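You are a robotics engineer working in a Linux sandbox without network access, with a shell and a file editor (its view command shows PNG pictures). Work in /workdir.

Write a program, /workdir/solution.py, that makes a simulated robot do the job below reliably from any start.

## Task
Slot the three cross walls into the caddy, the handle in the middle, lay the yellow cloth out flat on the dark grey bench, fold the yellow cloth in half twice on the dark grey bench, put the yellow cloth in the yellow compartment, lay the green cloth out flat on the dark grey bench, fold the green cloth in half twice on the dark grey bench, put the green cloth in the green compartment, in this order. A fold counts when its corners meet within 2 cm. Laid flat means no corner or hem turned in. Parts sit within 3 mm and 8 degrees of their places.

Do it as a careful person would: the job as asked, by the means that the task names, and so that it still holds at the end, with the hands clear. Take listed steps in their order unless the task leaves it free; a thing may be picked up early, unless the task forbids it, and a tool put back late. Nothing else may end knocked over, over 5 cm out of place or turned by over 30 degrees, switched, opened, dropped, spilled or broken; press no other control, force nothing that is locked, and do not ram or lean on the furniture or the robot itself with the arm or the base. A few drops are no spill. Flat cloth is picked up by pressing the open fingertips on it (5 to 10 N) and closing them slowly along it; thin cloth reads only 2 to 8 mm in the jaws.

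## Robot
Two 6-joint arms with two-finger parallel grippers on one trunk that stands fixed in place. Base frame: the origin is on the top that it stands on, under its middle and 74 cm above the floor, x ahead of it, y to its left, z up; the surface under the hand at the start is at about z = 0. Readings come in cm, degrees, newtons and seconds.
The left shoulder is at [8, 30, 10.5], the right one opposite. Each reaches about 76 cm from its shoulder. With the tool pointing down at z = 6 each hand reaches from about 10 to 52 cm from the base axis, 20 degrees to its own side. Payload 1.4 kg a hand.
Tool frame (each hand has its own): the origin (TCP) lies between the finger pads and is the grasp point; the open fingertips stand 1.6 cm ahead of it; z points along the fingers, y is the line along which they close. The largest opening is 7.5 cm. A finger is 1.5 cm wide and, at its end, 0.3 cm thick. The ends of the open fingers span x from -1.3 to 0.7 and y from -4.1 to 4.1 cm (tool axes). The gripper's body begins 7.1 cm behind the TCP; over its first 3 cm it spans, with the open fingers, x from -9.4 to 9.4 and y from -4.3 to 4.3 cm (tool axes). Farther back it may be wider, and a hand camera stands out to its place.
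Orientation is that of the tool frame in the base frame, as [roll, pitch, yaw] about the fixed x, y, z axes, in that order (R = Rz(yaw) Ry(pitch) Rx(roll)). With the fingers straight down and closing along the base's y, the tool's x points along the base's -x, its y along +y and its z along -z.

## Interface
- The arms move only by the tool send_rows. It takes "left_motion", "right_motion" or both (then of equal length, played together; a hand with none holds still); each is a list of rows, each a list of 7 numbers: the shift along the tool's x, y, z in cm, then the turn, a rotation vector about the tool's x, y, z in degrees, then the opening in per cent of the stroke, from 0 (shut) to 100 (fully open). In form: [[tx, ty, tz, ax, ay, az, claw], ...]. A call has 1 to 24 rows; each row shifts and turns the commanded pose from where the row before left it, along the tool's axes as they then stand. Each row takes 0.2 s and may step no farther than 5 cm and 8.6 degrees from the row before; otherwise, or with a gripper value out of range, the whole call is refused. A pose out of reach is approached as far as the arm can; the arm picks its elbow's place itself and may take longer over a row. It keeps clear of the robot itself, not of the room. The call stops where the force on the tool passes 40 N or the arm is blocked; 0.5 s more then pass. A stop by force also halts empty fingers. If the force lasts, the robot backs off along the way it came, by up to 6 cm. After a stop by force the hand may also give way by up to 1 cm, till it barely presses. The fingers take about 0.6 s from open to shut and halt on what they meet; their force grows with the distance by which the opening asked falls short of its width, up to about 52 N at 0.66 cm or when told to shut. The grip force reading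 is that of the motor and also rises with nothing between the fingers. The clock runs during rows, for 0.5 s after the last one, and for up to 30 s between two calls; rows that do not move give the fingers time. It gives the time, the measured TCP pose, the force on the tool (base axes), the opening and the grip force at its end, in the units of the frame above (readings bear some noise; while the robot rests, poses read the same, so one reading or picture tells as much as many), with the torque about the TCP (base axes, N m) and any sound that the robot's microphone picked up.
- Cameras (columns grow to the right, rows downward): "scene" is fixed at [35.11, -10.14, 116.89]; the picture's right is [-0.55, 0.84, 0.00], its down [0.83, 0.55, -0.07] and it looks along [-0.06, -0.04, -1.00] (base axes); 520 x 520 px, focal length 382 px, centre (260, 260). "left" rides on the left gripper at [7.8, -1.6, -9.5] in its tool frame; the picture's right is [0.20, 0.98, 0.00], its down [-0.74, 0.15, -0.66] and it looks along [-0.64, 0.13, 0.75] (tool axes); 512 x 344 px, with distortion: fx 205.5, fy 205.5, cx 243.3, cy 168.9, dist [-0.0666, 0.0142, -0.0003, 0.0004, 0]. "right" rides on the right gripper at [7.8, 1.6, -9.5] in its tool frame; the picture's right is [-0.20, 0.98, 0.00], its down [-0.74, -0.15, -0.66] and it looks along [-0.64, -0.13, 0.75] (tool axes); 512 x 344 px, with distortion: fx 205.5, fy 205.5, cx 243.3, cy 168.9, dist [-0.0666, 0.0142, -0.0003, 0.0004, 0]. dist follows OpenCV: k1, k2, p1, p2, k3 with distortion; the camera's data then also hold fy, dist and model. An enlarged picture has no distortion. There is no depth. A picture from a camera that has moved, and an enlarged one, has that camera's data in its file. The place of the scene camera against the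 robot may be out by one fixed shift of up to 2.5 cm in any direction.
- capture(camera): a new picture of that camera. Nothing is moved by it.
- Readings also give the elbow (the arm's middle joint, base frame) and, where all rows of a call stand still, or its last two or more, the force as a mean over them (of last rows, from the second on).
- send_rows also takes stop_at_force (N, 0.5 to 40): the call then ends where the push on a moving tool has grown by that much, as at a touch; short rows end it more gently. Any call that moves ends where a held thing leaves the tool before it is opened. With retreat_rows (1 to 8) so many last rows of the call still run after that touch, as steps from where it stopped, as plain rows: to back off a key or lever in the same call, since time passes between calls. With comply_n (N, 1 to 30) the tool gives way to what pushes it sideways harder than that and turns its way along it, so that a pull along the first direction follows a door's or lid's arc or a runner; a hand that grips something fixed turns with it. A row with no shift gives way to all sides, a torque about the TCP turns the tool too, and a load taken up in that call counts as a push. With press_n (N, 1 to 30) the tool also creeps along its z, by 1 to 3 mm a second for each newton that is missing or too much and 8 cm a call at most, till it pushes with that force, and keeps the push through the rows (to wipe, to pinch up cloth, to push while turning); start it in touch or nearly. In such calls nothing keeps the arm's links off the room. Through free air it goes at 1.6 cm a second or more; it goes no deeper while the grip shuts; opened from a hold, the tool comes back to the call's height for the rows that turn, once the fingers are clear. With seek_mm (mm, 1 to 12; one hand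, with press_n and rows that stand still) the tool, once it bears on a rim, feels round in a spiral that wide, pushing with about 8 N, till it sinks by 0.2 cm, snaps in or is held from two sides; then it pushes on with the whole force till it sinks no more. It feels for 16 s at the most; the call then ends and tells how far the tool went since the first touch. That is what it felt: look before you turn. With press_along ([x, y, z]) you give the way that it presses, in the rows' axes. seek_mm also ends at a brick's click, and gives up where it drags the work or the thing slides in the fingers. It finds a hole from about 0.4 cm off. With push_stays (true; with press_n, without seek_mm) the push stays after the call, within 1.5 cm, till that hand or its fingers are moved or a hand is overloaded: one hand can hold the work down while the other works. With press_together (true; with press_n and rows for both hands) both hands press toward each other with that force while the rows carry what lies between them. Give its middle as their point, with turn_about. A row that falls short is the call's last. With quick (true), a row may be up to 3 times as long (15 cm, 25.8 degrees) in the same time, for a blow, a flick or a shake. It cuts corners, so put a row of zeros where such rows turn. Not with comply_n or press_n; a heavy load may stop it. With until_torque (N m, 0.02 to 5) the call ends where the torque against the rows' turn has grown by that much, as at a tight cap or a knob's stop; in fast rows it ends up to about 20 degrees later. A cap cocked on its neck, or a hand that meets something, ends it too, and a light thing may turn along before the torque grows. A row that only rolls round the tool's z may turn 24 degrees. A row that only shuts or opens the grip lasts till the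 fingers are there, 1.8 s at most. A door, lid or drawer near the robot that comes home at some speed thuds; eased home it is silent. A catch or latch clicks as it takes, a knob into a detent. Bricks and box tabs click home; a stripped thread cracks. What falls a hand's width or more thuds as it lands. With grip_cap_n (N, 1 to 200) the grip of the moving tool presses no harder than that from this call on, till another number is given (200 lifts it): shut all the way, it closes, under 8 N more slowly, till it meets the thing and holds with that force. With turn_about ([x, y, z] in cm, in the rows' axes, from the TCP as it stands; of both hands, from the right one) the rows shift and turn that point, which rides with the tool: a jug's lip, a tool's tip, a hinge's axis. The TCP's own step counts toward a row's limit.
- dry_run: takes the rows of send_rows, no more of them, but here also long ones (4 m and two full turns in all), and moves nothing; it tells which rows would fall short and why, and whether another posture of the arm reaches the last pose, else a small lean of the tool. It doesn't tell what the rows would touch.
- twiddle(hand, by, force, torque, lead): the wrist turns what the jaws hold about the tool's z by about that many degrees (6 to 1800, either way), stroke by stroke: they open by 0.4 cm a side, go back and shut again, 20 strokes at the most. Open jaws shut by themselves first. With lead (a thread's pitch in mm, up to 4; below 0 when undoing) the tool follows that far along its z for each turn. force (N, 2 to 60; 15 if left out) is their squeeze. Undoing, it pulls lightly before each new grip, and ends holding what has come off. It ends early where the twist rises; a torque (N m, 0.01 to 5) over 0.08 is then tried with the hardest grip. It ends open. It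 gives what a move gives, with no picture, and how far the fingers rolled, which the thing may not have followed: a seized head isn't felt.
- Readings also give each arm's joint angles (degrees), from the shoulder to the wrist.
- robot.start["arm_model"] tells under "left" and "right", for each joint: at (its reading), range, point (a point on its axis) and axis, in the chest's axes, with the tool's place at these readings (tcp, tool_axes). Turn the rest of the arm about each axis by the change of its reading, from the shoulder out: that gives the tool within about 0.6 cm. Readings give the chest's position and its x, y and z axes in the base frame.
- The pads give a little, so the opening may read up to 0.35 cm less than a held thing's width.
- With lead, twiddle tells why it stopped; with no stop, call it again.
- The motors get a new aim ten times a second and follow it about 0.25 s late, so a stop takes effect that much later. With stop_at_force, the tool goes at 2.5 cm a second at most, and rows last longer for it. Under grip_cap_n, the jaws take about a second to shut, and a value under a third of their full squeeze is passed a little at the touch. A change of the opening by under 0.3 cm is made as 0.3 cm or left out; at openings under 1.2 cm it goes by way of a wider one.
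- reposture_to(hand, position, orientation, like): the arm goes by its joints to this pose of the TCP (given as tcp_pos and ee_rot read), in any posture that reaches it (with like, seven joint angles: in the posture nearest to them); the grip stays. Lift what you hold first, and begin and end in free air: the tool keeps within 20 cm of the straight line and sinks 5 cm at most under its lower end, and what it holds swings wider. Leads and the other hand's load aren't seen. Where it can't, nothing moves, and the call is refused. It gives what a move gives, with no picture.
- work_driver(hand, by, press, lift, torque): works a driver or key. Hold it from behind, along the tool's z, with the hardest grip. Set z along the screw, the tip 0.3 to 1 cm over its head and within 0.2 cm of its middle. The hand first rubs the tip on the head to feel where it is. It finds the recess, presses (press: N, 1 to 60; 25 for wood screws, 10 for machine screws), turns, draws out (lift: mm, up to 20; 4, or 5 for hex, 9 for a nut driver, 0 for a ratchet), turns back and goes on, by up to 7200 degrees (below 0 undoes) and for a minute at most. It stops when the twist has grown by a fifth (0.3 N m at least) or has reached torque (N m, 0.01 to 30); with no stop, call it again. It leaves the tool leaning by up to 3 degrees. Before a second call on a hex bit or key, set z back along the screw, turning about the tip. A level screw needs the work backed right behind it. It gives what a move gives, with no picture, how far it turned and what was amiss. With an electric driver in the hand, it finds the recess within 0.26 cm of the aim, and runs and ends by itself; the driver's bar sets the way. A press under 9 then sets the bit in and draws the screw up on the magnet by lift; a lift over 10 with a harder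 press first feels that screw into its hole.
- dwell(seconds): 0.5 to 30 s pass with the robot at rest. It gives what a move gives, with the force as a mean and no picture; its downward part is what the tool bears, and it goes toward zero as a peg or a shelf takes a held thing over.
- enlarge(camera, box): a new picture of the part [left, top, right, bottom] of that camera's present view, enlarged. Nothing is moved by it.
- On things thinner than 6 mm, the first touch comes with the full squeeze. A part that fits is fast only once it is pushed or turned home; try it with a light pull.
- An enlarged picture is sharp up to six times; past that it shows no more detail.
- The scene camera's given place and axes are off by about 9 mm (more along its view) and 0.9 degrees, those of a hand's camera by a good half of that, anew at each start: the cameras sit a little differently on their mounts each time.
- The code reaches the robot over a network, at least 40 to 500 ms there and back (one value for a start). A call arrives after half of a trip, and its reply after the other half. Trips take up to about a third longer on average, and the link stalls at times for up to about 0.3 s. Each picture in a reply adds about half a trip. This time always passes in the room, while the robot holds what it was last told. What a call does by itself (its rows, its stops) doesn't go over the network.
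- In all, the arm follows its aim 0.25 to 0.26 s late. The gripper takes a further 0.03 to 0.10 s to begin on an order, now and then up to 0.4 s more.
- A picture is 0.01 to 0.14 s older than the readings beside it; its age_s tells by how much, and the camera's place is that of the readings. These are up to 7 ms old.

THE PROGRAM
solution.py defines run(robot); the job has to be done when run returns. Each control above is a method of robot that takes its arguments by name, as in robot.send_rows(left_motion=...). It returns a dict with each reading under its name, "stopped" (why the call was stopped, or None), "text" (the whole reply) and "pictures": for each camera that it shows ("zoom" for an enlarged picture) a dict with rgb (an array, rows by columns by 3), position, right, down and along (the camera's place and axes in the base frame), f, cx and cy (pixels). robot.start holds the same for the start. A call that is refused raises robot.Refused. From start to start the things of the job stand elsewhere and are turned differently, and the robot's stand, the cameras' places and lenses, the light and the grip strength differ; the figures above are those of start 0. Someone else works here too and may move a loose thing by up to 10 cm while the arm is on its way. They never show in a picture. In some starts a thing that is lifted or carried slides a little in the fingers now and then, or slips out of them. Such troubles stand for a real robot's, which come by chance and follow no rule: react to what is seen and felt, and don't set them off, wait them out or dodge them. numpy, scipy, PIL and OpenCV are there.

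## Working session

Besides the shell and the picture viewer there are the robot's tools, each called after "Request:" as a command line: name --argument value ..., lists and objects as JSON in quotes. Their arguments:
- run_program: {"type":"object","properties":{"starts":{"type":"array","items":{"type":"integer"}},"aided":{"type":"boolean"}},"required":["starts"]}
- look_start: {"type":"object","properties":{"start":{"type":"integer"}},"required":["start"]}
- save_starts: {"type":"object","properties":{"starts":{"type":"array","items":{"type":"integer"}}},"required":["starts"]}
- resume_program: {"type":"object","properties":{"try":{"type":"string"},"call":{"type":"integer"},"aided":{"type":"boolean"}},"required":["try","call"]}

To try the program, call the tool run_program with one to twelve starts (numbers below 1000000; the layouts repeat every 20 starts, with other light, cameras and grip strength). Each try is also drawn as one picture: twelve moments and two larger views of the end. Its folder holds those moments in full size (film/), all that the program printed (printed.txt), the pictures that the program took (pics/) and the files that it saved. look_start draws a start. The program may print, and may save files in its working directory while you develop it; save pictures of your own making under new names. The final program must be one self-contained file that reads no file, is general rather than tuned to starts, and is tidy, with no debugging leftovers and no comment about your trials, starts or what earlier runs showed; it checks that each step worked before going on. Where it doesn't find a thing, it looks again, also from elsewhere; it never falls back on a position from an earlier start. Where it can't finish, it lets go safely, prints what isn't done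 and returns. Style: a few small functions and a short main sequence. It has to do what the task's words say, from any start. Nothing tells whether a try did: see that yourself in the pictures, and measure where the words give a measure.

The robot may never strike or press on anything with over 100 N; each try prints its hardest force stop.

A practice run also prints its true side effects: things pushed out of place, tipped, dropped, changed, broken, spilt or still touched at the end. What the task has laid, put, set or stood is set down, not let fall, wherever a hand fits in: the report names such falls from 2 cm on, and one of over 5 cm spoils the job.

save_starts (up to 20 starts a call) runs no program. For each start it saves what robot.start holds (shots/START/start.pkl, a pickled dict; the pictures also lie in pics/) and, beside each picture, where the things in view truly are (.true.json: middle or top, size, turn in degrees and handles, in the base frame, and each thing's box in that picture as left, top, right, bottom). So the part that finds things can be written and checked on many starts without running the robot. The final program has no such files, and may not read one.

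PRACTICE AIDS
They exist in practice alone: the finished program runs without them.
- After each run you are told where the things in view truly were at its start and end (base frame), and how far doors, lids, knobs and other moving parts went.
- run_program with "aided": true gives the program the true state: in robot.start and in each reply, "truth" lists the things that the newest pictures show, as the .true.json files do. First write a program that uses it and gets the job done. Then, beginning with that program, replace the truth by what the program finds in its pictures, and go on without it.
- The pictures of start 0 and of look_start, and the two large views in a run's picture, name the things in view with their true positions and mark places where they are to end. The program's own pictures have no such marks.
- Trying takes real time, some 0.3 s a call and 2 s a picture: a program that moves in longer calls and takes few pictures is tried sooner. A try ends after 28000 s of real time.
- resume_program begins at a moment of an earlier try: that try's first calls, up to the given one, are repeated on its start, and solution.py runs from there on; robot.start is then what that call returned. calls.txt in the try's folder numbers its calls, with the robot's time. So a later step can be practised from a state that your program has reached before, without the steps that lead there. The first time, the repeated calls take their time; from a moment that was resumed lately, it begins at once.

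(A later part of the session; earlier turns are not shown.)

View /workdir/v/m.png

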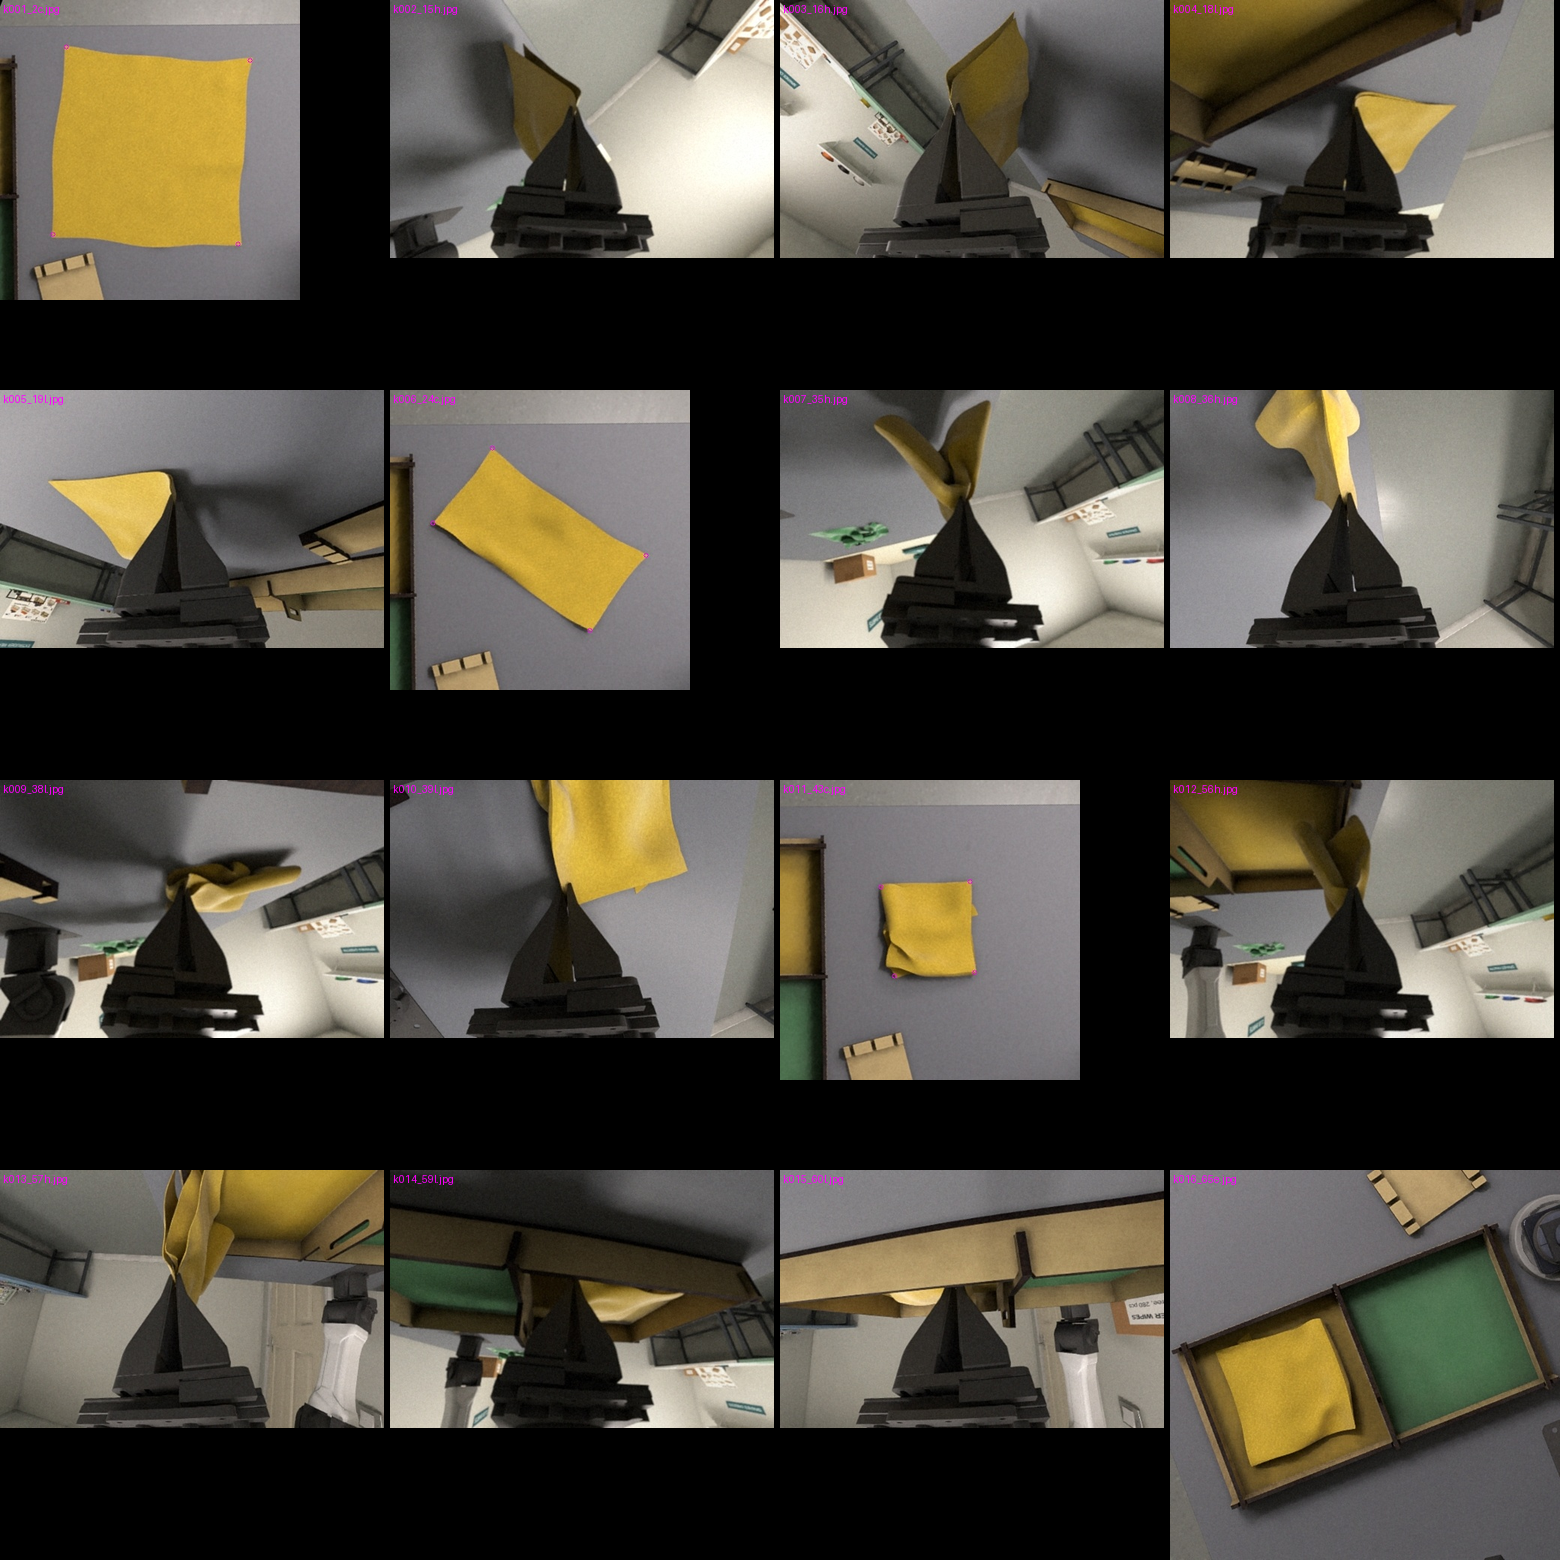

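```bash
cd /workdir; cut -c1-230 runs/030_start12/log.txt
```

```text
  see yellow at [ 32.52 -23.37] -4.0 size [28.69 28.47] area 754 TRUE open 1.0 top 0.6 d [27.7 27.8 27.8 28.2 39.1 39.7] corners [ 46.  -38.8   0.1] [ 47.8 -11.1   0.1] [19.6 -9.1  0.1] [ 18.4 -36.9   0.3] err [0.2 0.4 0.6 0.7]
 fold once [33.83 -9.37  0.  ] [ 32.12 -37.2    0.  ] lean 10
  level 0.03 l t=313.8 c=8 real=296 tip=[ 33.62 -11.1    0.13] d=[-0.09  0.26  1.31] dR=[-0.1 -0.2 -0.2] F=[ 3.7 -5.1  5.3] w=5.5
  level -0.20 r t=313.8 c=8 real=296 tip=[ 32.02 -35.18   0.19] d=[-0.23  0.02  0.66] dR=[-0.   0.3 -0. ] F=[0.  0.6 8.1] w=5.4
  level 0.17 l t=314.8 c=9 real=299 tip=[ 33.65 -11.08   0.1 ] d=[-0.06  0.28  1.74] dR=[-0.3 -0.3 -0.1] F=[ 3.9 -4.5  6.4] w=5.5
  level 0.08 r t=314.8 c=9 real=299 tip=[ 32.02 -35.21   0.19] d=[-0.23 -0.01  0.7 ] dR=[-0.1 -0.5 -0.1] F=[-3.4  0.3  4.7] w=5.4
  level 0.06 l t=315.9 c=10 real=301 tip=[ 33.83 -11.3    0.04] d=[0.11 0.06 1.96] dR=[-1.2 -1.3 -0. ] F=[-4.6  6.1  0.6] w=5.5
  level 0.05 r t=315.9 c=10 real=301 tip=[ 32.03 -35.21   0.18] d=[-0.22 -0.01  0.85] dR=[-0.1 -0.5 -0.1] F=[-2.1  0.2  6.3] w=5.4
  level 0.04 l t=317.1 c=11 real=305 tip=[ 33.89 -11.35  -0.02] d=[0.18 0.01 2.4 ] dR=[-1.5 -1.   0.1] F=[ 0.2 -2.3  7. ] w=5.5
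  level 0.05 r t=317.1 c=11 real=305 tip=[ 32.03 -35.21   0.18] d=[-0.22 -0.01  0.85] dR=[-0.1 -0.5 -0.1] F=[-2.1  0.2  6.3] w=5.4
  pinched l t=340.2 c=13 real=357 tip=[ 33.98 -11.62  -0.01] d=[ 0.27 -0.26  2.41] dR=[-2.1 -1.1  0.1] F=[ 0.2 -0.8  7.9] w=0.18
  pinched r t=340.2 c=13 real=357 tip=[ 32.21 -35.43   0.16] d=[-0.03 -0.23  0.83] dR=[-1.  -0.6  0.2] F=[-1.2  0.3  7.8] w=0.2
  hung l t=345.5 c=14 real=372 tip=[ 48.02 -17.1   13.31] d=[-0.15  0.25 -0.07] dR=[-0.1  0.7  0.2] F=[-1.7  2.6  0.3] w=0.2
  hung r t=345.5 c=15 real=373 tip=[ 34.3  -36.95  13.63] d=[-0.17 -0.03  0.25] dR=[-0.1  0.4  0.5] F=[ 2.6 -1.6  1. ] w=0.2
   hung TRUE open 0.18 top 14.8 d [ 0.8  2.2 27.4 27.5 28.2 28.3] corners [ 33.5 -40.3   1.8] [ 49.6 -17.2   1.6] [ 48.  -16.1   0.6] [ 33.8 -39.6   1.8]
  laid l t=351.0 c=17 real=388 tip=[36.45 -9.24  1.41] d=[ 0.12 -0.17  0.3 ] dR=[-0.7 -0.1  0.1] F=[ 0.8 -0.3  1.1] w=0.18
  laid r t=351.0 c=18 real=389 tip=[ 22.73 -28.84   1.31] d=[ 0.09 -0.21  0.2 ] dR=[-0.4 -0.1  0.3] F=[ 1.2 -1.2  1.5] w=0.2
   laid TRUE open 0.48 top 2.8 d [ 1.1  3.9 27.3 27.4 27.9 28. ] corners [ 31.4 -38.3   0.3] [ 47.2 -15.3   0.1] [ 43.9 -13.2   0.1] [ 31.  -37.3   0.1]
  see yellow at [ 33.8  -22.25] -35.4 size [14.49 28.34] area 372 TRUE open 0.53 top 1.9 d [ 1.   4.  27.3 27.3 27.8 28. ] corners [ 31.4 -38.2   0.3] [ 47.2 -15.4   0.1] [ 43.9 -13.2   0.1] [ 31.  -37.3   0.1]
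## once call 180 t=363.3
 fold twice [ 27.74 -18.62   0.  ] [ 38.8  -26.32   0.  ]
  level -0.26 l t=375.1 c=29 real=425 tip=[ 29.61 -20.29   0.31] d=[ 0.56 -0.76  1.47] dR=[-2.  -1.6  0.4] F=[ 0.3 -3.6  8.8] w=5.51
  level 0.04 r t=375.1 c=29 real=425 tip=[ 36.54 -24.83   0.42] d=[-0.12  0.    0.88] dR=[-0.2  0.2 -0.2] F=[ 0.7 -0.7  5. ] w=5.47
  level 0.07 l t=376.1 c=30 real=428 tip=[ 29.58 -20.36   0.32] d=[ 0.52 -0.83  1.51] dR=[-2.9 -1.4  0.3] F=[-1.1  2.1  2.9] w=5.51
  level 0.06 r t=376.1 c=30 real=428 tip=[ 36.56 -24.83   0.39] d=[-0.11  0.    1.06] dR=[-0.3  0.1 -0.2] F=[ 2.3 -2.5  6.8] w=5.47
  level -0.00 l t=377.2 c=31 real=431 tip=[ 29.61 -20.41   0.28] d=[ 0.56 -0.88  1.97] dR=[-2.9 -1.5  0.3] F=[-0.3 -0.4  7.2] w=5.51
  level 0.06 r t=377.2 c=31 real=431 tip=[ 36.56 -24.83   0.39] d=[-0.11  0.    1.06] dR=[-0.3  0.1 -0.2] F=[ 2.3 -2.5  6.8] w=5.47
  pinched l t=386.9 c=33 real=462 tip=[ 29.83 -20.74   0.36] d=[ 0.77 -1.21  2.05] dR=[-3.7 -2.4  0.4] F=[-0.5  0.5  6.2] w=0.48
  pinched r t=386.9 c=33 real=462 tip=[ 36.25 -24.63   0.39] d=[-0.41  0.2   1.06] dR=[ 0.5  0.8 -0.5] F=[ 1.3 -1.2  7.6] w=0.45
  hung l t=391.8 c=34 real=484 tip=[ 41.4  -14.89  14.03] d=[ 0.03 -0.16  0.42] dR=[-1.3  0.4  0.8] F=[-5.   5.5 -3.3] w=0.17
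  hung r t=391.8 c=35 real=487 tip=[ 41.1  -23.83  13.79] d=[-0.32  0.16  0.28] dR=[0.1 0.1 1.4] F=[4.  0.6 2.2] w=0.44
   hung TRUE open 0.14 top 15.9 d [0.8 2.5 2.9 3.  3.  3.6] corners [ 39.3 -25.2   1.3] [ 42.8 -24.4   1.9] [ 40.4 -22.5   1.5] [ 40.  -24.9   1.5]
  laid l t=397.3 c=37 real=507 tip=[ 27.28 -15.06   1.74] d=[ 0.36 -0.33  0.41] dR=[-0.7 -0.6  0.1] F=[ 2.4 -4.6  0.6] w=0.17
  laid r t=397.3 c=38 real=509 tip=[ 26.97 -23.76   1.71] d=[0.03 0.24 0.49] dR=[ 0.7 -0.5  0.4] F=[2.7 1.  1.4] w=0.44
   laid TRUE open 0.24 top 3.7 d [0.7 2.4 2.6 5.1 5.4 5.6] corners [ 34.7 -26.4   0.1] [ 39.5 -24.6   1.8] [ 38.7 -22.6   0.5] [ 38.7 -23.2   0.1]
  see yellow at [ 32.53 -19.13] 1.9 size [13.95 14.09] area 176 TRUE open 0.26 top 3.5 d [0.7 2.6 2.6 5.1 5.2 5.6] corners [ 34.7 -26.4   0.1] [ 39.5 -25.1   1.8] [ 39.  -22.8   0.6] [ 38.8 -23.4   0.1]
## twice call 199 t=407.9
 put in [ 26.05 -19.44   0.  ] -87.28758235041178 -> [29.71  5.67  0.5 ] -89.51814187048342
  level 0.26 l t=423.2 c=49 real=546 tip=[ 25.86 -13.67   0.06] d=[0.07 0.18 1.04] dR=[ 0.1 -0.3 -0.1] F=[0.4 0.2 8.8] w=5.47
  level -0.02 r t=423.2 c=49 real=546 tip=[ 26.3  -24.8    0.56] d=[-0.02  0.23  0.62] dR=[ 0.6 -0.7  0.4] F=[-0.7 -0.6  3.5] w=5.49
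  level -0.04 l t=424.2 c=50 real=550 tip=[ 26.04 -13.6    0.05] d=[0.25 0.24 1.06] dR=[ 0.  -1.1  0.2] F=[-2.1  1.9  2.9] w=5.47
  level 0.02 r t=424.2 c=50 real=550 tip=[ 26.47 -24.71   0.52] d=[0.15 0.32 0.72] dR=[ 0.9 -1.   0.4] F=[-0.5 -0.6  6.2] w=5.49
  level 0.03 l t=425.3 c=51 real=554 tip=[ 26.03 -13.62   0.01] d=[0.24 0.23 1.52] dR=[-0.1 -0.9  0.2] F=[-0.1  0.1 11.6] w=5.47
  level 0.02 r t=425.3 c=51 real=554 tip=[ 26.47 -24.71   0.52] d=[0.15 0.32 0.72] dR=[ 0.9 -1.   0.4] F=[-0.5 -0.6  6.2] w=5.49
  pinched l t=429.2 c=53 real=576 tip=[ 26.11 -14.01   0.02] d=[ 0.32 -0.16  1.53] dR=[-1.3 -1.  -0. ] F=[-0.4  1.9  8.9] w=0.2
  pinched r t=429.2 c=53 real=576 tip=[ 26.92 -24.24   0.62] d=[0.6  0.79 0.82] dR=[ 2.4 -2.1  0.3] F=[ 0.8 -1.5  7.3] w=0.34
  hung l t=438.8 c=55 real=610 tip=[43.58 11.49 13.77] d=[-0.52  0.1  -0.27] dR=[ 0.1  1.4 -0.2] F=[ 3.  -2.6  1.4] w=0.2
  hung r t=438.8 c=56 real=612 tip=[43.95 -0.12 13.78] d=[-0.2  -0.31 -0.42] dR=[-0.4  0.9  0.4] F=[3.3 3.  1.5] w=0.29
   hung TRUE open 0.12 top 16.3 d [1.6 3.7 5.3 5.7 5.8 6.4] corners [40.6 -1.4  2. ] [45.7  0.1  2.2] [42.3  4.   4.9] [44.2 -0.5  1.9]
  laid l t=444.4 c=58 real=633 tip=[29.67 11.36  1.81] d=[0.02 0.08 0.07] dR=[-0.1  0.1  0.1] F=[ 2.5 -0.7  1. ] w=0.2
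  laid r t=444.4 c=59 real=636 tip=[30.08  0.46  2.53] d=[0.35 0.38 0.62] dR=[ 1.2 -0.9 -0. ] F=[3.9 1.8 1.3] w=0.29
   laid TRUE open 0.23 top 4.4 d [1.5 2.9 3.9 4.2 4.4 6.3] corners [37.  -2.6  0.6] [40.9 -2.   0.6] [40.9  2.4  0.6] [40.7 -0.5  0.6]
TRUE open 0.27 top 3.6 d [1.5 3.  4.2 4.3 4.5 6.4] corners [37.1 -2.5  0.6] [41.6 -1.8  0.6] [41.1  2.5  0.6] [40.9 -0.5  0.6]
```

```bash
cd /workdir; cat src/f_cell.py src/g_walls.py src/e_calibrate.py
```

```text
class Cell:
    """The robot and what it knows of the things on the bench."""

    def __init__(self, robot):
        self.robot = robot
        self.arms = self.left, self.right = Arm(robot, 'left'), Arm(robot, 'right')
        self.scene = self.given = View(robot.start['pictures']['scene'])
        self.caddy = self.rest = None
        self.waiting, self.slotted = list(PLACES), []  # the walls in the rest and in the caddy

    def overhead(self, points=None):
        """A new picture from the scene camera, enlarged round the points."""
        view = capture(self.robot, 'scene') if points is None else enlarge(self.robot, 'scene', self.scene, points)
        return view.carried(self.given.pose, self.scene.pose)

    def stand_aside(self, right=-65., left=-5., radius=25.):
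        """Draw the hands in toward these bearings from their bases."""
        drive({arm: arm.route(*arm.reaching(at(arm.base + radius * heading(angle), 14), (5, 0, 0)), 13)
               for arm, angle in zip(self.arms, (left, right))})

    def slot(self, index):
        """The wall for a slot (-1, 0 or 1) at its place."""
        wall = END_WALL if index else HANDLE_WALL
        return wall.placed(self.caddy.point(index * PITCH, 0, .5), self.caddy.axes @ turn(90 * UP))

    def screens(self):
        """What may hide a thing from a camera."""
        return [hand_of(arm) for arm in self.arms] + [self.slot(index) for index in self.slotted]

    def locate(self, view, body, others=(), shift=1., turn_by=2.5):
        """The thing on the bench where this picture shows it."""
        found, share = fit(view, body, on_bench(body, shift, turn_by, .25, .4), [*self.screens(), *others])
        note(f'   locate share {share:.2f} moved {found.origin - body.origin} {turn_of(found.axes @ body.axes.T)}')  # dev
        keep(view, [found], self.screens() + list(others))  # dev
        if share < SEEN:
            raise Lost('a part is not where it was')
        return found

    def search(self, what, spot):
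        """What `spot` finds in a scene picture, with the arms out of the way here or there."""
        for right, left in ((-65, -5), (-100, 30), (10, -5)):
            self.stand_aside(right, left)
            found = spot(self.overhead())
            if found is not None:
                return found
        raise Trouble(f'{what} was not found')

    def find_caddy(self):
        rough = self.search('the caddy', spot_caddy)
        self.caddy = upright(self.locate(self.overhead(rough.corners()), rough, turn_by=4))

    def find_rest(self):
        self.rest = self.search('the wall rest', lambda view: spot_rest(view, self.caddy, self.waiting))


def survey(cell):
    """Measure, on the caddy, how far the arms and the cameras are off."""
    for attempt in range(3):
        rough = (attempt == 0 and spot_caddy(cell.scene)) or cell.search('the caddy', spot_caddy)
        rough, _ = fit(cell.overhead() if attempt else cell.scene, rough, on_bench(rough, 1.5, 3, 2, .6))
        seen, share = fit(cell.overhead(rough.corners()), rough, on_bench(rough, .4, 1, 1.5, .6))
        sightings = []
        for toward, lean in ((115, 15), (80, 40), (40, 10)):
            drive({arm: arm.route(*viewpoint(arm, seen.edges(6)[0], lambda way: -abs(wrap(bearing(way) + arm.side * toward)) / 60,
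                                             [lean]), 13) for arm in cell.arms})
            sightings += [Sighting(arm, capture(cell.robot, arm.name), upright(seen)) for arm in cell.arms]
        cell.caddy, misfits = solve_errors(cell.arms, sightings, upright(seen))
        note(f'survey share {share:.2f} {A(*[s.share for s in sightings])} misfits {A(*misfits)} caddy {cell.caddy.origin} {turn_of(cell.caddy.axes)[2]:.2f}')  # dev
        for arm in cell.arms:
            arm.aim = arm.pose
            note(f'   {arm.name} {arm.error}')  # dev
        if share > SEEN and sorted(misfits)[-2] < 4:
            cell.scene = cell.scene.carried(seen.pose, cell.caddy.pose)
            return
    raise Trouble('the cameras do not agree on the caddy')


# ---------------------------------------------------------------- the walls

HOVER, CARRY, WALL_OPENING = 4.6, 10.5, 2.6


def plan_grasp(cell, wall, goal):
    """The cost, the wall's pose, its goal and the hand's pose on it, for the best grasp that suits both; or None."""
    arm, found = cell.right, []
    depth = 3.7 if wall.high[:, 2].max() > 4 else 1.8
    for lean, offset, *flips in itertools.product(range(0, 41, 5), (2, 0, -2, -4) if depth < 2 else (2, 0), (0, 180), (0, 180)):
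        grasp = np.array([offset, 0, depth]), tool(0, lean)
        ends = [(body.origin, body.axes @ turn(flip * UP)) for body, flip in zip((wall, goal), flips)]
        poses = [carried(grasp, ORIGIN, end) for end in ends]
        margin = min(arm.margin(*raised(pose, height)) for pose in poses for height in (0, HOVER + 3))
        lenses = [arm.eye.carried(ORIGIN, pose).origin for pose in poses]
        room = min(min(dist(lens, arm.base) - 8, cell.caddy.gap(lens) - 3) for lens in lenses)
        if margin > 4 and room > 0:
            found.append((lean + abs(offset) + 6 * max(3 - room, 0) + max(10 - margin, 0), *ends, grasp))
    return min(found, key=lambda plan: plan[0], default=None)


def grip(arm, holder, pose, look_at, opening, widths):
    """Close the fingers at `pose` on a part of `holder`, corrected by what `look_at` makes of the hand's picture."""
    arm.move(*arm.route(*raised(pose, HOVER), 12, opening))
    pose = carried(pose, holder.pose, look_at(look(arm)).pose)
    arm.move(*arm.route(*raised(pose, 2.5), 0)[3:], step=2)
    arm.move(pose, step=1.3)
    settle(arm, tries=1)
    log(arm, 'before grip')  # dev
    arm.move((None, None, 0), (None, None, 0), grip=1.5)
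    log(arm, 'gripped')  # dev
    if not widths[0] < arm.width < widths[1]:
        raise Lost('the fingers missed')
    return pose


def sight_wall(cell, wall, caddy, doubt=1.):
    """The wall, which is in or over the caddy, where the left camera shows it along its length and in height."""
    corners = np.r_[wall.corners() + doubt * UP, wall.corners() * [1, 1, 0]]
    view = look(cell.left, np.r_[corners + 4 * X, corners - 4 * X])
    found, caddy_share = fit(view, caddy, freedoms(view.origin, .5 * np.eye(3), np.eye(3)), [wall, *cell.screens()])
    keep(view, [found], [wall] + cell.screens())  # dev
    view = view.carried(found.pose, caddy.pose)
    along, across, up = wall.axes.T
    ways = freedoms(cell.right.pose[0], [.6 * doubt * along, .03 * across, .4 * doubt * up], [2.5 * doubt * across, .2 * up])
    found, share = fit(view, wall, ways, [caddy, *cell.screens()])
    note(f'   shares {caddy_share:.2f} {share:.2f} moved {(found.origin - wall.origin) @ wall.axes} {turn_of(wall.axes.T @ found.axes)}')  # dev
    keep(view, [found], [caddy] + cell.screens())  # dev
    if min(share, caddy_share) < SEEN:
        raise Lost('the wall is not to be seen')
    return found


def in_plane(wall, goal):
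    """The wall, put in the plane of its slot."""
    tip, axes = carried(wall.pose, goal.pose, ORIGIN)
    return wall.placed(*carried((tip * [1, 0, 1], turn(turn_of(axes) * Y)), ORIGIN, goal.pose))


def offset_of(wall, goal):
    """How far the wall's worse end is from its goal along its length, across it and in height."""
    return np.abs([(wall.point(end, 0, 0) - goal.point(end, 0, 0)) @ goal.axes for end in (-10, 10)]).max(0)


def align_wall(cell, wall, goal):
    """Bring the held wall right over its slot; gives the wall in the hand's axes and the caddy as the hand sees it."""
    arm = cell.right
    for attempt in range(5):
        caddy, pose = cell.locate(look(arm), cell.caddy, [wall.carried(ORIGIN, arm.pose)]), arm.pose
        if attempt < 2:
            wall = sight_wall(cell, wall.carried(ORIGIN, pose), caddy, 2.5 if attempt == 0 else 1).carried(pose, ORIGIN)
        held, over = wall.carried(ORIGIN, pose), goal.placed(*raised(goal.carried(cell.caddy.pose, caddy.pose).pose, HOVER))
        note(f'  align off {offset_of(held, over)} true {true_wall(cell, goal)}')  # dev
        if attempt and (offset_of(held, over) < (.25, .2, .6)).all():
            break
        arm.move(carried(pose, held.pose, over.pose), step=1.5, spin=3)
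        settle(arm, within=.1, tries=2)
    return wall, caddy


def press_home(cell, wall, seat, caddy, end):
    """Get the wall, whose ends are in the slots, down to the floor: dip one end, set it against the side, and level."""
    arm = cell.right
    seen = sight_wall(cell, in_plane(wall.carried(ORIGIN, arm.pose), seat), caddy)
    note(f'  half off {offset_of(seen, seat)} {(seen.origin - seat.origin) @ seat.axes} true {true_wall(cell, seat)}')  # dev
    if offset_of(seen, seat)[2] > 2.3:
        return False
    wall = seen.carried(arm.pose, ORIGIN)
    arm.move(*[carried(ORIGIN, wall.pose, (seat.point(end * along, 0, up), seat.axes @ turn(end * dip * Y)))
               for along, up, dip in ((-.35, 1.4, 1), (-.35, 1, 4), (.45, 1, 4), (.6, 0, 0), (.3, -.4, 0))], step=.35, spin=1.2)
    log(arm, 'down')  # dev
    seen = sight_wall(cell, in_plane(wall.carried(ORIGIN, arm.pose), seat), caddy)
    note(f'  home off {offset_of(seen, seat)} {(seen.origin - seat.origin) @ seat.axes} true {true_wall(cell, seat)}')  # dev
    return offset_of(seen, seat)[2] < .45


def seat_wall(cell, wall, goal):
    """Lower the held wall (given in the hand's axes) into its slot, swaying it once it is in the slot's mouth."""
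    arm, drift = cell.right, 0.
    for attempt in range(6):
        wall, caddy = align_wall(cell, wall, goal)
        seat = goal.carried(cell.caddy.pose, caddy.pose)
        (tip, axes), across = carried(ORIGIN, wall.pose, seat.pose), seat.axes[:, 1]
        arm.move((tip + 2 * UP - drift * across, axes), step=.5)
        log(arm, 'mouth')  # dev
        note(f'     true {true_wall(cell, goal)}', look(arm) and true_wall(cell, goal))  # dev
        arm.move(*[(tip + height * UP + (sway - drift) * across,)
                   for height, sway in ((1.9, .45), (1.8, -.45), (1.7, .45), (1.6, -.45), (1.4, 0))], step=.4)
        log(arm, 'half down')  # dev
        if arm.pose[0][2] < tip[2] + 2.2 and press_home(cell, wall, seat, caddy, (-1) ** (attempt + len(cell.slotted))):
            return
        held = wall.carried(ORIGIN, arm.pose)
        seat = goal.carried(cell.caddy.pose, cell.locate(look(arm), cell.caddy, [held]).pose)
        drift = np.clip(drift + .6 * (held.origin - seat.origin) @ across, -.35, .35)
        note(f'  stuck drift {drift:.2f} {across} true {true_wall(cell, goal)}')  # dev
        arm.move((tip + 2 * UP, axes), (tip + (HOVER + 1.5) * UP,), step=1)
    raise Trouble('a wall does not go down in its slot')


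def slot_wall(cell, index):
    """Take a wall from the rest and put it in this slot."""
    arm, goal = cell.right, cell.slot(index)
    walls = {place: PLACES[place].placed(cell.rest.point(0, place, .5), cell.rest.axes)
             for place in cell.waiting if bool(place) == bool(index)}
    plans = {place: plan for place, wall in walls.items() if (plan := plan_grasp(cell, wall, goal))}
    if not plans:
        raise Trouble('no grasp suits both the rest and the slot')
    place = min(plans, key=lambda place: plans[place][0])
    _, start, end, grasp = plans[place]
    note(f'== slot {index} place {place} grasp {grasp[0]} lean {np.degrees(np.arcsin(grasp[1][0, 2])):.0f}')  # dev
    goal = goal.placed(*end)
    lookout = viewpoint(cell.left, np.r_[goal.corners(), goal.corners() + 7 * UP],
                        lambda way: 2 * min(abs(way @ goal.axes[:, 1]), .7), clear=13)
    pose = grip(arm, cell.rest, carried(grasp, ORIGIN, start), lambda view: cell.locate(view, cell.rest, [cell.caddy]),
                WALL_OPENING, (.25, .7))
    cell.left.move(*cell.left.route(*lookout, 13, 0))
    cell.waiting.remove(place)
    cell.rest = rest_with(cell.waiting).placed(*cell.rest.pose)
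    arm.move(raised(pose, HOVER), step=1.5)
    arm.move(*arm.route(*raised(carried(grasp, ORIGIN, end), HOVER + 3), grasp[0][2] + CARRY), step=2.5, spin=5)
    seat_wall(cell, goal.carried(carried(grasp, ORIGIN, end), ORIGIN), goal)
    arm.move((None, None, WALL_OPENING), (None, None, WALL_OPENING), raised(arm.pose, 6), step=2, grip=1)
    cell.slotted.append(index)
    note(f'  released {true_wall(cell, goal)}')  # dev


def move_rest(cell, place, axes=None):
    """Carry the empty rest, by one of its rails, to this place."""
    arm, rest, found = cell.right, cell.rest, []
    turns = [axes @ turn(flip * UP) for flip in (0, 180)] if axes is not None else [turn(a * UP) for a in range(0, 360, 15)]
    for rail, yaw, lean, goal in itertools.product((-4.8, 4.8), (-90, 90), (0, 10, 20), turns):
        grasp = np.array([rail, 1.6 * np.sign(yaw), .75]), tool(yaw, lean)
        poses = [carried(grasp, ORIGIN, end) for end in (rest.pose, (place, goal))]
        margin = min(arm.margin(*pose) for pose in poses)
        room = min(min(dist(p, arm.base) + 2, dist(p, (0, 0))) for pose in poses for p in (pose[0], arm.eye.carried(ORIGIN, pose).origin))
        found.append((min(margin, 12) + min(room, 18) - lean / 10 - np.linalg.norm(turn_of(goal @ rest.axes.T)) / 60, len(found), *poses))
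    _, _, start, end = max(found)
    note(f'== move rest {start[0]} {arm.attitude(*start)} -> {end[0]} {arm.attitude(*end)}')  # dev
    pose = grip(arm, rest, start, lambda view: cell.locate(view, rest, [cell.caddy]), 3.6, (1.2, 2))
    arm.move(raised(pose, .5), raised(end, .5), step=2, spin=4)
    arm.move(raised(end, -.1), step=.8)
    arm.move((None, None, 3.6), (None, None, 3.6), raised(end, 6), step=2, grip=1)
    cell.rest = upright(cell.locate(look(arm), rest.carried(start, end), [cell.caddy]))


# ---------------------------------------------------------------- measuring the robot's own errors

FINGER_ENDS = np.array([[.5, -3.95, 0], [.5, 3.95, 0]])
USUAL_ERROR = np.array([.3, .25, .3, 2.2, 2, 2.5, .8, .8, .25, .5, .35, .5, .35, .35, .35])


def finger_apex(image, guess):
    """The pixel of the dark fingertip that stands up near `guess` in a grey picture, or None."""
    scale, reach = 4, 30
    patch = cv2.warpAffine(image, np.c_[scale * np.eye(2), scale * (reach - guess)], (2 * scale * reach,) * 2, flags=cv2.INTER_CUBIC)
    patch = cv2.GaussianBlur(patch, (0, 0), 2)
    dark, light = np.percentile(patch[-60:], 12), np.percentile(patch[:120], 30)
    for _ in range(2):
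        labels, count = ndimage.label(patch < (dark + light) / 2)
        rows, columns = np.nonzero(labels == 1 + np.argmax(np.bincount(labels[-1], minlength=count + 2)[1:]))
        if len(rows) < 500 or rows.min() < 20 or light < 1.2 * dark:
            return None
        top, middle = rows.min(), int(columns[rows < rows.min() + 5].mean())
        light = np.median(patch[top - 16:top - 8, max(middle - 10, 0):middle + 10])
    apex = np.array([columns[rows < top + 5].mean(), top]) / scale + guess - reach
    return apex if dist(apex, guess) < 24 else None


def fingertips(arm, views):
    """The pixels of the open fingertips; blending the pictures evens out what lies behind them."""
    greys = np.float32([view.rgb.max(-1) for view in (arm.eye, *views)])
    found = [[apex for image in (greys.max(0), greys.mean(0), greys[0]) if (apex := finger_apex(image, guess)) is not None]
             for guess in arm.eye.pixels(FINGER_ENDS)]
    if not all(found):
        raise Lost(f'the {arm.name} camera does not show the fingertips')
    return np.array([np.median(apexes, axis=0) for apexes in found])


class Sighting:
    """Where one hand picture shows the caddy."""

    def __init__(self, arm, view, caddy):
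        self.arm, self.view, view = arm, view, mounted(arm, view)
        body, self.share = fit(view, caddy, freedoms(view.origin, 1.8 * np.eye(3), 3 * np.eye(3)), [hand_of(arm)])
        self.seen = carried(body.pose, view.pose, ORIGIN)

    def misfit(self, caddy):
        """How far the picture is from what the arm's errors and the caddy's place predict, in usual errors."""
        pose = self.arm.true(reading_of(self.arm, self.view))
        tip, axes = carried(pose, carried(self.seen, ORIGIN, mounted(self.arm, self.view).pose), caddy.pose)
        return np.r_[(tip - pose[0]) / .15, turn_of(axes @ pose[1].T) / .3] * (self.share > .25)


def solve_errors(arms, sightings, caddy):
    """Set the arms' errors to those that explain the sightings best; gives the caddy and each sighting's misfit."""
    tips = {arm: fingertips(arm, [s.view for s in sightings if s.arm is arm]) for arm in arms}

    def apply(x):
        for arm, error in zip(arms, x[3:].reshape(len(arms), -1)):
            arm.error = error * USUAL_ERROR
        return caddy.placed(caddy.origin + at(x), turn(x[2] * UP) @ caddy.axes)

    def misfits(x):
        body = apply(x)
        off = np.concatenate([s.misfit(body) for s in sightings]
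                             + [np.ravel(true_eye(arm).pixels(FINGER_ENDS) - tips[arm]) / .4 for arm in arms])
        return np.r_[off / (1 + (off / 2) ** 2) ** .25, x[:3] / 5, x[3:]]

    caddy = apply(optimize.least_squares(misfits, np.zeros(3 + 15 * len(arms)), ftol=1e-4).x)
    return caddy, [abs(s.misfit(caddy)).max() if s.share > .25 else np.inf for s in sightings]
```

```bash
cd /workdir; cat src/d_fit.py; cat geo.py; cat t17.py
```

```text
# ---------------------------------------------------------------- finding the plywood parts

BENCH, WOOD, LIT_WOOD, CUT, YELLOW, GREEN, HIDDEN = range(7)
COLOURS = np.array([[120, 117, 125], [140, 110, 55], [220, 180, 105], [62, 44, 38], [220, 178, 50], [85, 145, 85], [0, 0, 0.]])
CONTRAST = np.array([[.25, .25, .25], [1, -1, 0], [.5, .5, -1]]).T
PITCH = 18.8
SEEN = .17  # the share of its edges that a picture must show of a thing


class Body(Placed):
    """A thing made of boxes (x, y and z range, and what its x, y and z faces show)."""

    def __init__(self, boxes):
        self.boxes, (self.origin, self.axes) = boxes, ORIGIN
        spans = np.sort(np.array([box[:3] for box in boxes], float))
        self.low, self.high, self.faces = spans[..., 0], spans[..., 1], np.array([box[3] for box in boxes])

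    def point(self, *local):
        return self.origin + self.axes @ np.array(local, float)

    def corners(self):
        return np.array([self.point(*p) for p in itertools.product(*zip(self.low.min(0), self.high.max(0)))])

    def gap(self, point):
        local = (point - self.origin) @ self.axes
        return np.linalg.norm(local - np.clip(local, self.low, self.high), axis=1).min()

    def cast(self, origin, rays):
        """How far each ray goes to this body, and what it meets there."""
        start, rays = (origin - self.origin) @ self.axes, (rays @ self.axes)[:, None] + 1e-9
        a, b = (self.low - start) / rays, (self.high - start) / rays
        near = np.minimum(a, b)
        depth = np.where((near.max(-1) < np.maximum(a, b).min(-1)) & (near.max(-1) > 0), near.max(-1), np.inf)
        box, each = depth.argmin(1), np.arange(len(depth))
        return depth[each, box], self.faces[box, near[each, box].argmax(-1)]

    def edges(self, step):
        """Points along all box edges, and the edges' directions."""
        points, ways = [], []
        for low, high in zip(self.low, self.high):
            for k in range(3):
                count = int(round((high[k] - low[k]) / step))
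                spans = [(low[i], high[i]) if high[i] - low[i] > .05 else (high[i],) for i in range(3)]
                spans[k] = low[k] + (np.arange(count) + .5) / max(count, 1) * (high[k] - low[k])
                grid = np.stack(np.meshgrid(*spans), -1).reshape(-1, 3)
                points.append(grid)
                ways.append(np.tile(np.eye(3)[k], (len(grid), 1)))
        return self.origin + np.concatenate(points) @ self.axes.T, np.concatenate(ways) @ self.axes.T


UPRIGHT = (CUT, WOOD, CUT)
CADDY = Body([((-20.2, 20.2), (-9.2, 9.2), (0, .5), (CUT, WOOD, LIT_WOOD)),
              ((.35, 18.5), (-9.1, 9.1), (.5, .52), (YELLOW,) * 3), ((-18.5, -.35), (-9.1, 9.1), (.5, .52), (GREEN,) * 3)]
             + [(x, (side * 9.2, side * 9.7), z, UPRIGHT) for side in (-1, 1)
                for x, z in [((-20.2, 20.2), (0, 1.5))] + [((end * a, end * b), (1.5, 4)) for end in (-1, 1)
                                                           for a, b in ((.3, PITCH - .3), (PITCH + .3, 20.2))]])
END_WALL = Body([((-9.1, 9.1), (-.25, .25), (0, 1), UPRIGHT), ((-10.1, 10.1), (-.25, .25), (1, 3.5), UPRIGHT)])
HANDLE_WALL = Body(END_WALL.boxes + [((-3.45, 3.45), (-.25, .25), (5.3, 6.2), (HIDDEN, WOOD, CUT)),
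                                     ((-4.2, 4.2), (-.25, .25), (3.5, 4.4), (HIDDEN, WOOD, CUT))]
                   + [((side * 2.6, side * 3.7), (-.25, .25), (4.4, 5.3), (HIDDEN, WOOD, HIDDEN)) for side in (-1, 1)])
REST = Body([((-5.6, 5.6), (-4.3, 4.3), (0, .5), (CUT, CUT, WOOD))]
            + [((side * 4, side * 5.6), (-4.3, 4.3), (.5, 1.5), (WOOD, WOOD, WOOD)) for side in (-1, 1)])
PLACES = {-3.2: END_WALL, 0: HANDLE_WALL, 3.2: END_WALL}


def rest_with(places):
    """The rest with walls standing at these places across it."""
    return Body(REST.boxes + [(x, np.add(y, place), np.add(z, .5), faces)
                              for place in places for x, y, z, faces in PLACES[place].boxes])


def hand_of(arm):
    """The gripper, as something that hides what is behind it."""
    half = arm.width / 2
    return Body([((back, .9), (side * (half - .1), side * (half + thick)), z, (HIDDEN,) * 3) for side in (-1, 1)
                 for back, thick, z in ((-1.5, .9, (-2, .2)), (-2.2, 1.5, (-4.5, -2)), (-4, 2.6, (-9, -4.5)))]
                + [((-4.5, 1.5), (-5.5, 5.5), (-20, -8.5), (HIDDEN,) * 3)]).placed(*arm.pose)


def outline(view, body, others, step):
    """The edge points of `body` that show: points, pixels, normals in the picture and the change of colour there."""
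    points, ways = body.edges(step)
    pixels = view.pixels(points)
    along = view.pixels(points + .05 * ways) - pixels
    normals = along[:, ::-1] * [1, -1] / (np.linalg.norm(along, axis=1, keepdims=True) + 1e-9)
    depth = (points - view.origin) @ view.axes[:, 2]
    keep = view.holds(pixels, 3) & (depth > 2)
    points, pixels, normals, depth = points[keep], pixels[keep], normals[keep], depth[keep]
    seen, near = [], []
    for side in (-.3, .3):
        rays = view.rays(pixels + side * normals)
        ranges, faces = np.array([b.cast(view.origin, rays) for b in (body, *others)]).transpose(1, 0, 2)
        near.append(ranges.min(0))
        seen.append(np.where(np.isinf(near[-1]), BENCH, faces[ranges.argmin(0), np.arange(len(rays))]).astype(int))
    keep = (seen[0] != seen[1]) & (np.maximum(*seen) < HIDDEN) & (abs(np.minimum(*near) - depth) < .25)
    before, after = COLOURS[seen[0][keep]], COLOURS[seen[1][keep]]
    change = (after - before) @ CONTRAST / (before + after).mean(1, keepdims=True) * 2
    return points[keep], pixels[keep], normals[keep], change


def edge_strength(view, pixels, normals, change, offsets, blur):
    """How well the picture shows each expected edge at each offset along its normal."""
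    image = view.rgb.astype(np.float32)
    spots = (pixels[:, None] + offsets[:, None] * normals[:, None]).astype(np.float32)
    profiles = cv2.remap(cv2.GaussianBlur(image, (0, 0), .5), spots[..., 0], spots[..., 1], cv2.INTER_CUBIC,
                         borderMode=cv2.BORDER_REPLICATE)
    spacing = offsets[1] - offsets[0]
    light = ndimage.gaussian_filter1d(profiles.mean(-1), 6 * blur / spacing, axis=1) + 10
    slope = ndimage.gaussian_filter1d(profiles, blur / spacing, axis=1, order=1) @ CONTRAST / (light[..., None] * spacing)
    size = np.linalg.norm(change, axis=1)
    match = np.einsum('nlk,nk->nl', slope, change / size[:, None])
    match -= .5 * np.sqrt(np.maximum((slope ** 2).sum(-1) - match ** 2, 0))
    return np.tanh(np.maximum(match, 0) * 2.5 * (blur + 1) / size[:, None])


def freedoms(pivot, shifts=(), turns=()):
    """Ways in which a body may be off, one usual error each: rows of (turn in radians, shift of the base's origin)."""
    return np.array([np.r_[0, 0, 0, shift] for shift in shifts]
                    + [np.r_[np.radians(t), np.cross(pivot, np.radians(t))] for t in turns])


def fit(view, body, ways, others=(), step=.6):
    """Move `body` in the given ways till its edges lie on those in the picture; gives it and the share found."""
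    rng, amounts, spread = np.random.default_rng(0), np.zeros(len(ways)), np.eye(len(ways))
    for blur in (5, 2.5, 1.2, .8, .8):
        points, pixels, normals, change = outline(view, body, others, step * (2 if blur > 2 else 1))
        if len(points) < 12:
            return body, 0.
        motion = np.cross(ways[:, None, :3], points) + ways[:, None, 3:]
        slopes = ((view.pixels(points + .01 * motion) - pixels) * normals).sum(-1) / .01
        offsets = np.arange(-24, 24.1) * blur / 2
        strength, each = edge_strength(view, pixels, normals, change, offsets, blur), np.arange(len(points))
        move = np.zeros(len(ways))
        if blur > 1:
            wide = ndimage.gaussian_filter1d(strength, 1.5, axis=1)
            wide[:, [0, -1]] = 0
            spread = np.linalg.inv(np.eye(len(ways)) / 2 + slopes @ slopes.T / len(points) / (6 * blur) ** 2)
            for _ in range(10):
                tries = rng.multivariate_normal(move, spread, 500)
                score = wide[each, np.clip(np.rint(tries @ slopes * 2 / blur) + 24, 0, 48).astype(int)].mean(1)
                elite = tries[np.argsort(-score + .003 * ((tries + amounts) ** 2).sum(1))[:40]]
                move, spread = elite.mean(0), .8 * np.cov(elite.T) + .2 * spread
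        for width in (2 * blur, 1.3 * blur, blur):
            pull = strength ** 3 * np.exp(-.5 * ((offsets - (move @ slopes)[:, None]) / (2 * width)) ** 2)
            peak = np.clip(pull.argmax(1), 3, 45)[:, None] + np.arange(-3, 4)
            mass = strength[each[:, None], peak] ** 4 + 1e-12
            found = (mass * offsets[peak]).sum(1) / mass.sum(1)
            weight = np.minimum(strength[each, peak[:, 3]] * 2, 1) ** 2 / (1 + ((found - move @ slopes) / width) ** 2) ** 2
            information = (slopes * weight) @ slopes.T / (2 * blur ** 2)
            move = np.linalg.solve(information + np.eye(len(ways)), (slopes * weight) @ found / (2 * blur ** 2) - amounts)
        amounts += move
        twist = move @ ways
        rotation, middle = Rotation.from_rotvec(twist[:3]).as_matrix(), points.mean(0)
        body = body.placed(middle + np.cross(twist[:3], middle) + twist[3:] + rotation @ (body.origin - middle),
                           rotation @ body.axes)
    return body, float(weight.mean())


def on_bench(body, shift, turn_by, rise=0., tilt=0.):
    """The ways in which a thing that stands on the bench may seem to be off."""
    return freedoms(body.origin, np.diag([shift, shift, rise]), np.diag([tilt, tilt, turn_by]))


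def upright(body):
    return body.placed(at(body.origin), turn(bearing(body.axes[:, 0]) * UP))


def tints(view):
    """How yellow, how green and how brown each pixel is, from 0 to 1."""
    r, g, b = cv2.GaussianBlur(view.rgb.astype(np.float32), (0, 0), .7).transpose(2, 0, 1)
    warm, green = (np.minimum(r, g) - b) / (np.maximum(r, g) + 20), (g - np.maximum(r, b)) / (g + 20)
    return {'yellow': np.clip((warm - .2) / .12, 0, 1) * (r > .92 * g) * (g > .68 * r),
            'green': np.clip((green - .06) / .08, 0, 1),
            'brown': np.clip(((r - b) / (r + 20) - .1) / .1, 0, 1) * (r > g)}


def ground_grid(low, high, cell, z=0.):
    x, y = np.meshgrid(np.arange(low[0], high[0], cell), np.arange(low[1], high[1], cell), indexing='ij')
    return np.stack([x, y, np.full_like(x, z)], -1)


def within(local, half_x, half_y, middle_x=0.):
    return 1. * (abs(local[..., 0] - middle_x) < half_x) * (abs(local[..., 1]) < half_y)


def best_match(grid, maps, pattern, reach, angles):
    """The place, turn and score at which `pattern` (a weight for each map, from a thing's own x and y) fits best."""
    cell = grid[1, 0, 0] - grid[0, 0, 0]
    reach = round(reach / cell) * cell
    around, found = ground_grid((-reach, -reach), (reach + cell / 2,) * 2, cell), []
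    for angle in angles:
        weights = pattern(around @ turn(angle * UP))
        score = sum(cv2.filter2D(np.float32(m), -1, np.float32(w), borderType=cv2.BORDER_CONSTANT) for m, w in zip(maps, weights))
        spot = np.unravel_index(score.argmax(), score.shape)
        found.append((score[spot] / np.maximum(weights, 0).sum(), angle, spot))
    score, angle, spot = max(found)
    return at(grid[spot]), angle, score


def spot_caddy(view):
    """The caddy's rough place, from its two coloured floors."""
    def pattern(local):
        ring = within(local, 25, 14.5) - within(local, 21.5, 11)
        return [within(local, 9, 9, side * PITCH / 2) - ring for side in (1, -1)]

    grid, tint = ground_grid((-15, -45), (65, 45), 1, .5), tints(view)
    place, angle, score = best_match(grid, [view.sample(grid, tint[c]) for c in ('yellow', 'green')], pattern, 29, range(0, 360, 6))
    return CADDY.placed(place, turn(angle * UP)) if score > .4 else None


def spot_rest(view, caddy, walls):
    """The rest, in which walls stand at these places, or None."""
    def pattern(local):
        def footprint(extra):
            return np.max([within(local, 5.6 + extra, 4.3 + extra)]
                          + [within(local - y * Y, 10.1 + extra, .7 + extra) for y in walls], 0)
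        return [footprint(0) - .7 * (footprint(4) - footprint(1.5))]

    grid, tint = ground_grid((-15, -60), (60, 15), .5, 1.5), tints(view)
    cloth = ndimage.binary_dilation(ndimage.binary_opening(view.sample(grid, tint['yellow']) > .5, np.ones((19, 19))), iterations=12)
    brown = view.sample(grid, tint['brown']) * ~cloth * (1 - within((grid - caddy.origin) @ caddy.axes, 21, 10.5))
    for _ in range(4):
        place, angle, _ = best_match(grid, [brown], pattern, 17, range(-90, 90, 5))
        rest = rest_with(walls).placed(place, turn(angle * UP))
        rest, share = fit(view, rest, on_bench(rest, 1, 5), [caddy])
        if share > SEEN:
            return rest
        brown *= np.linalg.norm(grid - place, axis=-1) > 9
    return None
exec(open('/workdir/src/a_head.py').read()+open('/workdir/src/b_arm.py').read())
np.set_printoptions(precision=1,suppress=True,linewidth=200)
def A(*v): return np.array(v,float)
BL,BR=A(6,30,10.5),A(6,-30,10.5)
def marg(b,p,R):
    q=inverse(b,p,R); return min((q-JOINT_LOW).min(),(JOINT_HIGH-q).min(),q[2]-ELBOW_BEND-10),q
def spheres(b,p,R,side,w=5.5):
    q=inverse(b,p,R); an=link_angles(q); o=heading(q[0]); S=[]
    pts=[b+SHOULDER*o]
    for l,a in zip(LINKS,an): pts.append(pts[-1]+l*(np.sin(a)*o+np.cos(a)*UP))
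    for t in np.linspace(0,1,10): S.append((*(pts[0]+t*(pts[1]-pts[0])),4.5))
    for t in np.linspace(0,1,10): S.append((*(pts[1]+t*(pts[2]-pts[1])),4.))
    out=np.sin(an[2]-np.pi/2)*o+np.cos(an[2]-np.pi/2)*UP
    for t in (0,4,7.5): S.append((*(pts[3]+t*out),3.6))
    for z in (-10,-13,-16,-19): S.append((*(p+R@A(-4.4,0,z)),3.1))
    S.append((*(p+R@A(8,-1.6*side,-12)),1.7)); S.append((*(p+R@A(3,-1*side,-12.7)),.6)); S.append((*(p+R@A(-8.2,0,-11)),1.4))
    for y in (-3.5,0,3.5):
        for x in (-8.2,-4.4,-.8): S.append((*(p+R@A(x,y,-8)),1.2))
    return np.array(S)
def clear(l,r):
    a,b=spheres(BL,*l,1),spheres(BR,*r,-1)
    d=np.linalg.norm(a[:,None,:3]-b[None,:,:3],axis=2)-a[:,None,3]-b[None,:,3]
    i,j=np.unravel_index(d.argmin(),d.shape); return d.min(),i,j
def pair(c,psi,half,ll,rl,face=False,tilt=0,way=None):
    d=heading(psi); T=np.eye(3) if not tilt else turn(tilt*np.cross(UP,heading(way)))
    return (c-half*d,T@tool(psi,ll)),(c+half*d,T@tool(psi+180*face,rl))
def show(tag,l,r):
    ml,ql=marg(BL,*l); mr,qr=marg(BR,*r); c=clear(l,r)
    print(f'{tag:34s} L {ml:5.1f} {ql} R {mr:5.1f} {qr} clear {c[0]:.1f} {c[1]},{c[2]}')
if __name__=='__main__':
    for psi,ry,rl,ll,h in ((-60,0,-25,25,4.5),(-60,0,-15,20,5.65),(-60,0,-5,15,7.5),(-70,1,25,25,5.35),(-70,1,15,20,7.4),(-30,0,-20,20,5.75)):
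        show(f'meas {psi} {ry} {rl} {ll}',*pair(A(34,-19,5),psi,h,ll,rl,ry))
    for c in ((26,-21),(31,-22.7),(34,-22)):
        for psi in (0,-10,-20,-35,-50):
            for ll,rl in ((25,-20),(35,-12)): show(f'{c} {psi} {ll} {rl}',*pair(A(*c,0),psi,5.75,ll,rl))
from geo import *
def path(tag,end,psi,half,ll,rl,face,steps):
    way=psi-90
    for back,z,tilt in steps:
        l,r=pair(A(*end,z)-back*heading(way),psi,half,ll,rl,face,tilt,way)
        lens=[p+R@A(8,-1.6*s,-12) for (p,R),s in ((l,1),(r,-1))]
        show(f'{tag} {back} {z} {tilt}',l,r); print('      tips',l[0],r[0],'lens',*lens,round(dist(lens[0],BL),1),round(dist(lens[1],BR),1))
path('F1',(31,-19.5),-125,12,15,10,True,[(14.5,13.5,35),(14.5,13.5,45),(10,9.5,30),(0,1.2,15),(-3,6,15)])
show('F1 pinch',*pair(A(32,-27,0),-90,12,15,10,True)); show('F1 pinch',*pair(A(32,-27,12),-90,12,15,10,True)); show('F1 pinch',*pair(A(34,-30,0),-80,12,25,10,True))
for z,psi in ((0,-35),(6,-35),(12,-35),(12,-50),(13.5,-70)): show(f'F2 {z} {psi}',*pair(A(35,-23,z),psi,5,30,-20))
path('F2',(27,-19.5),-90,5,30,-20,False,[(14.5,13.5,20),(0,1.2,20)])
show('P',*pair(A(26,-19.5,0),-90,5.75,25,35,True)); show('P',*pair(A(26,-19.5,17),-90,5.75,25,35,True))
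for x in (34.5,29.5,15.7,10.7): path('P',(x,5.5),-90,5.75,25,35,True,[(13.5,18,15),(0,1.8,5)])
```

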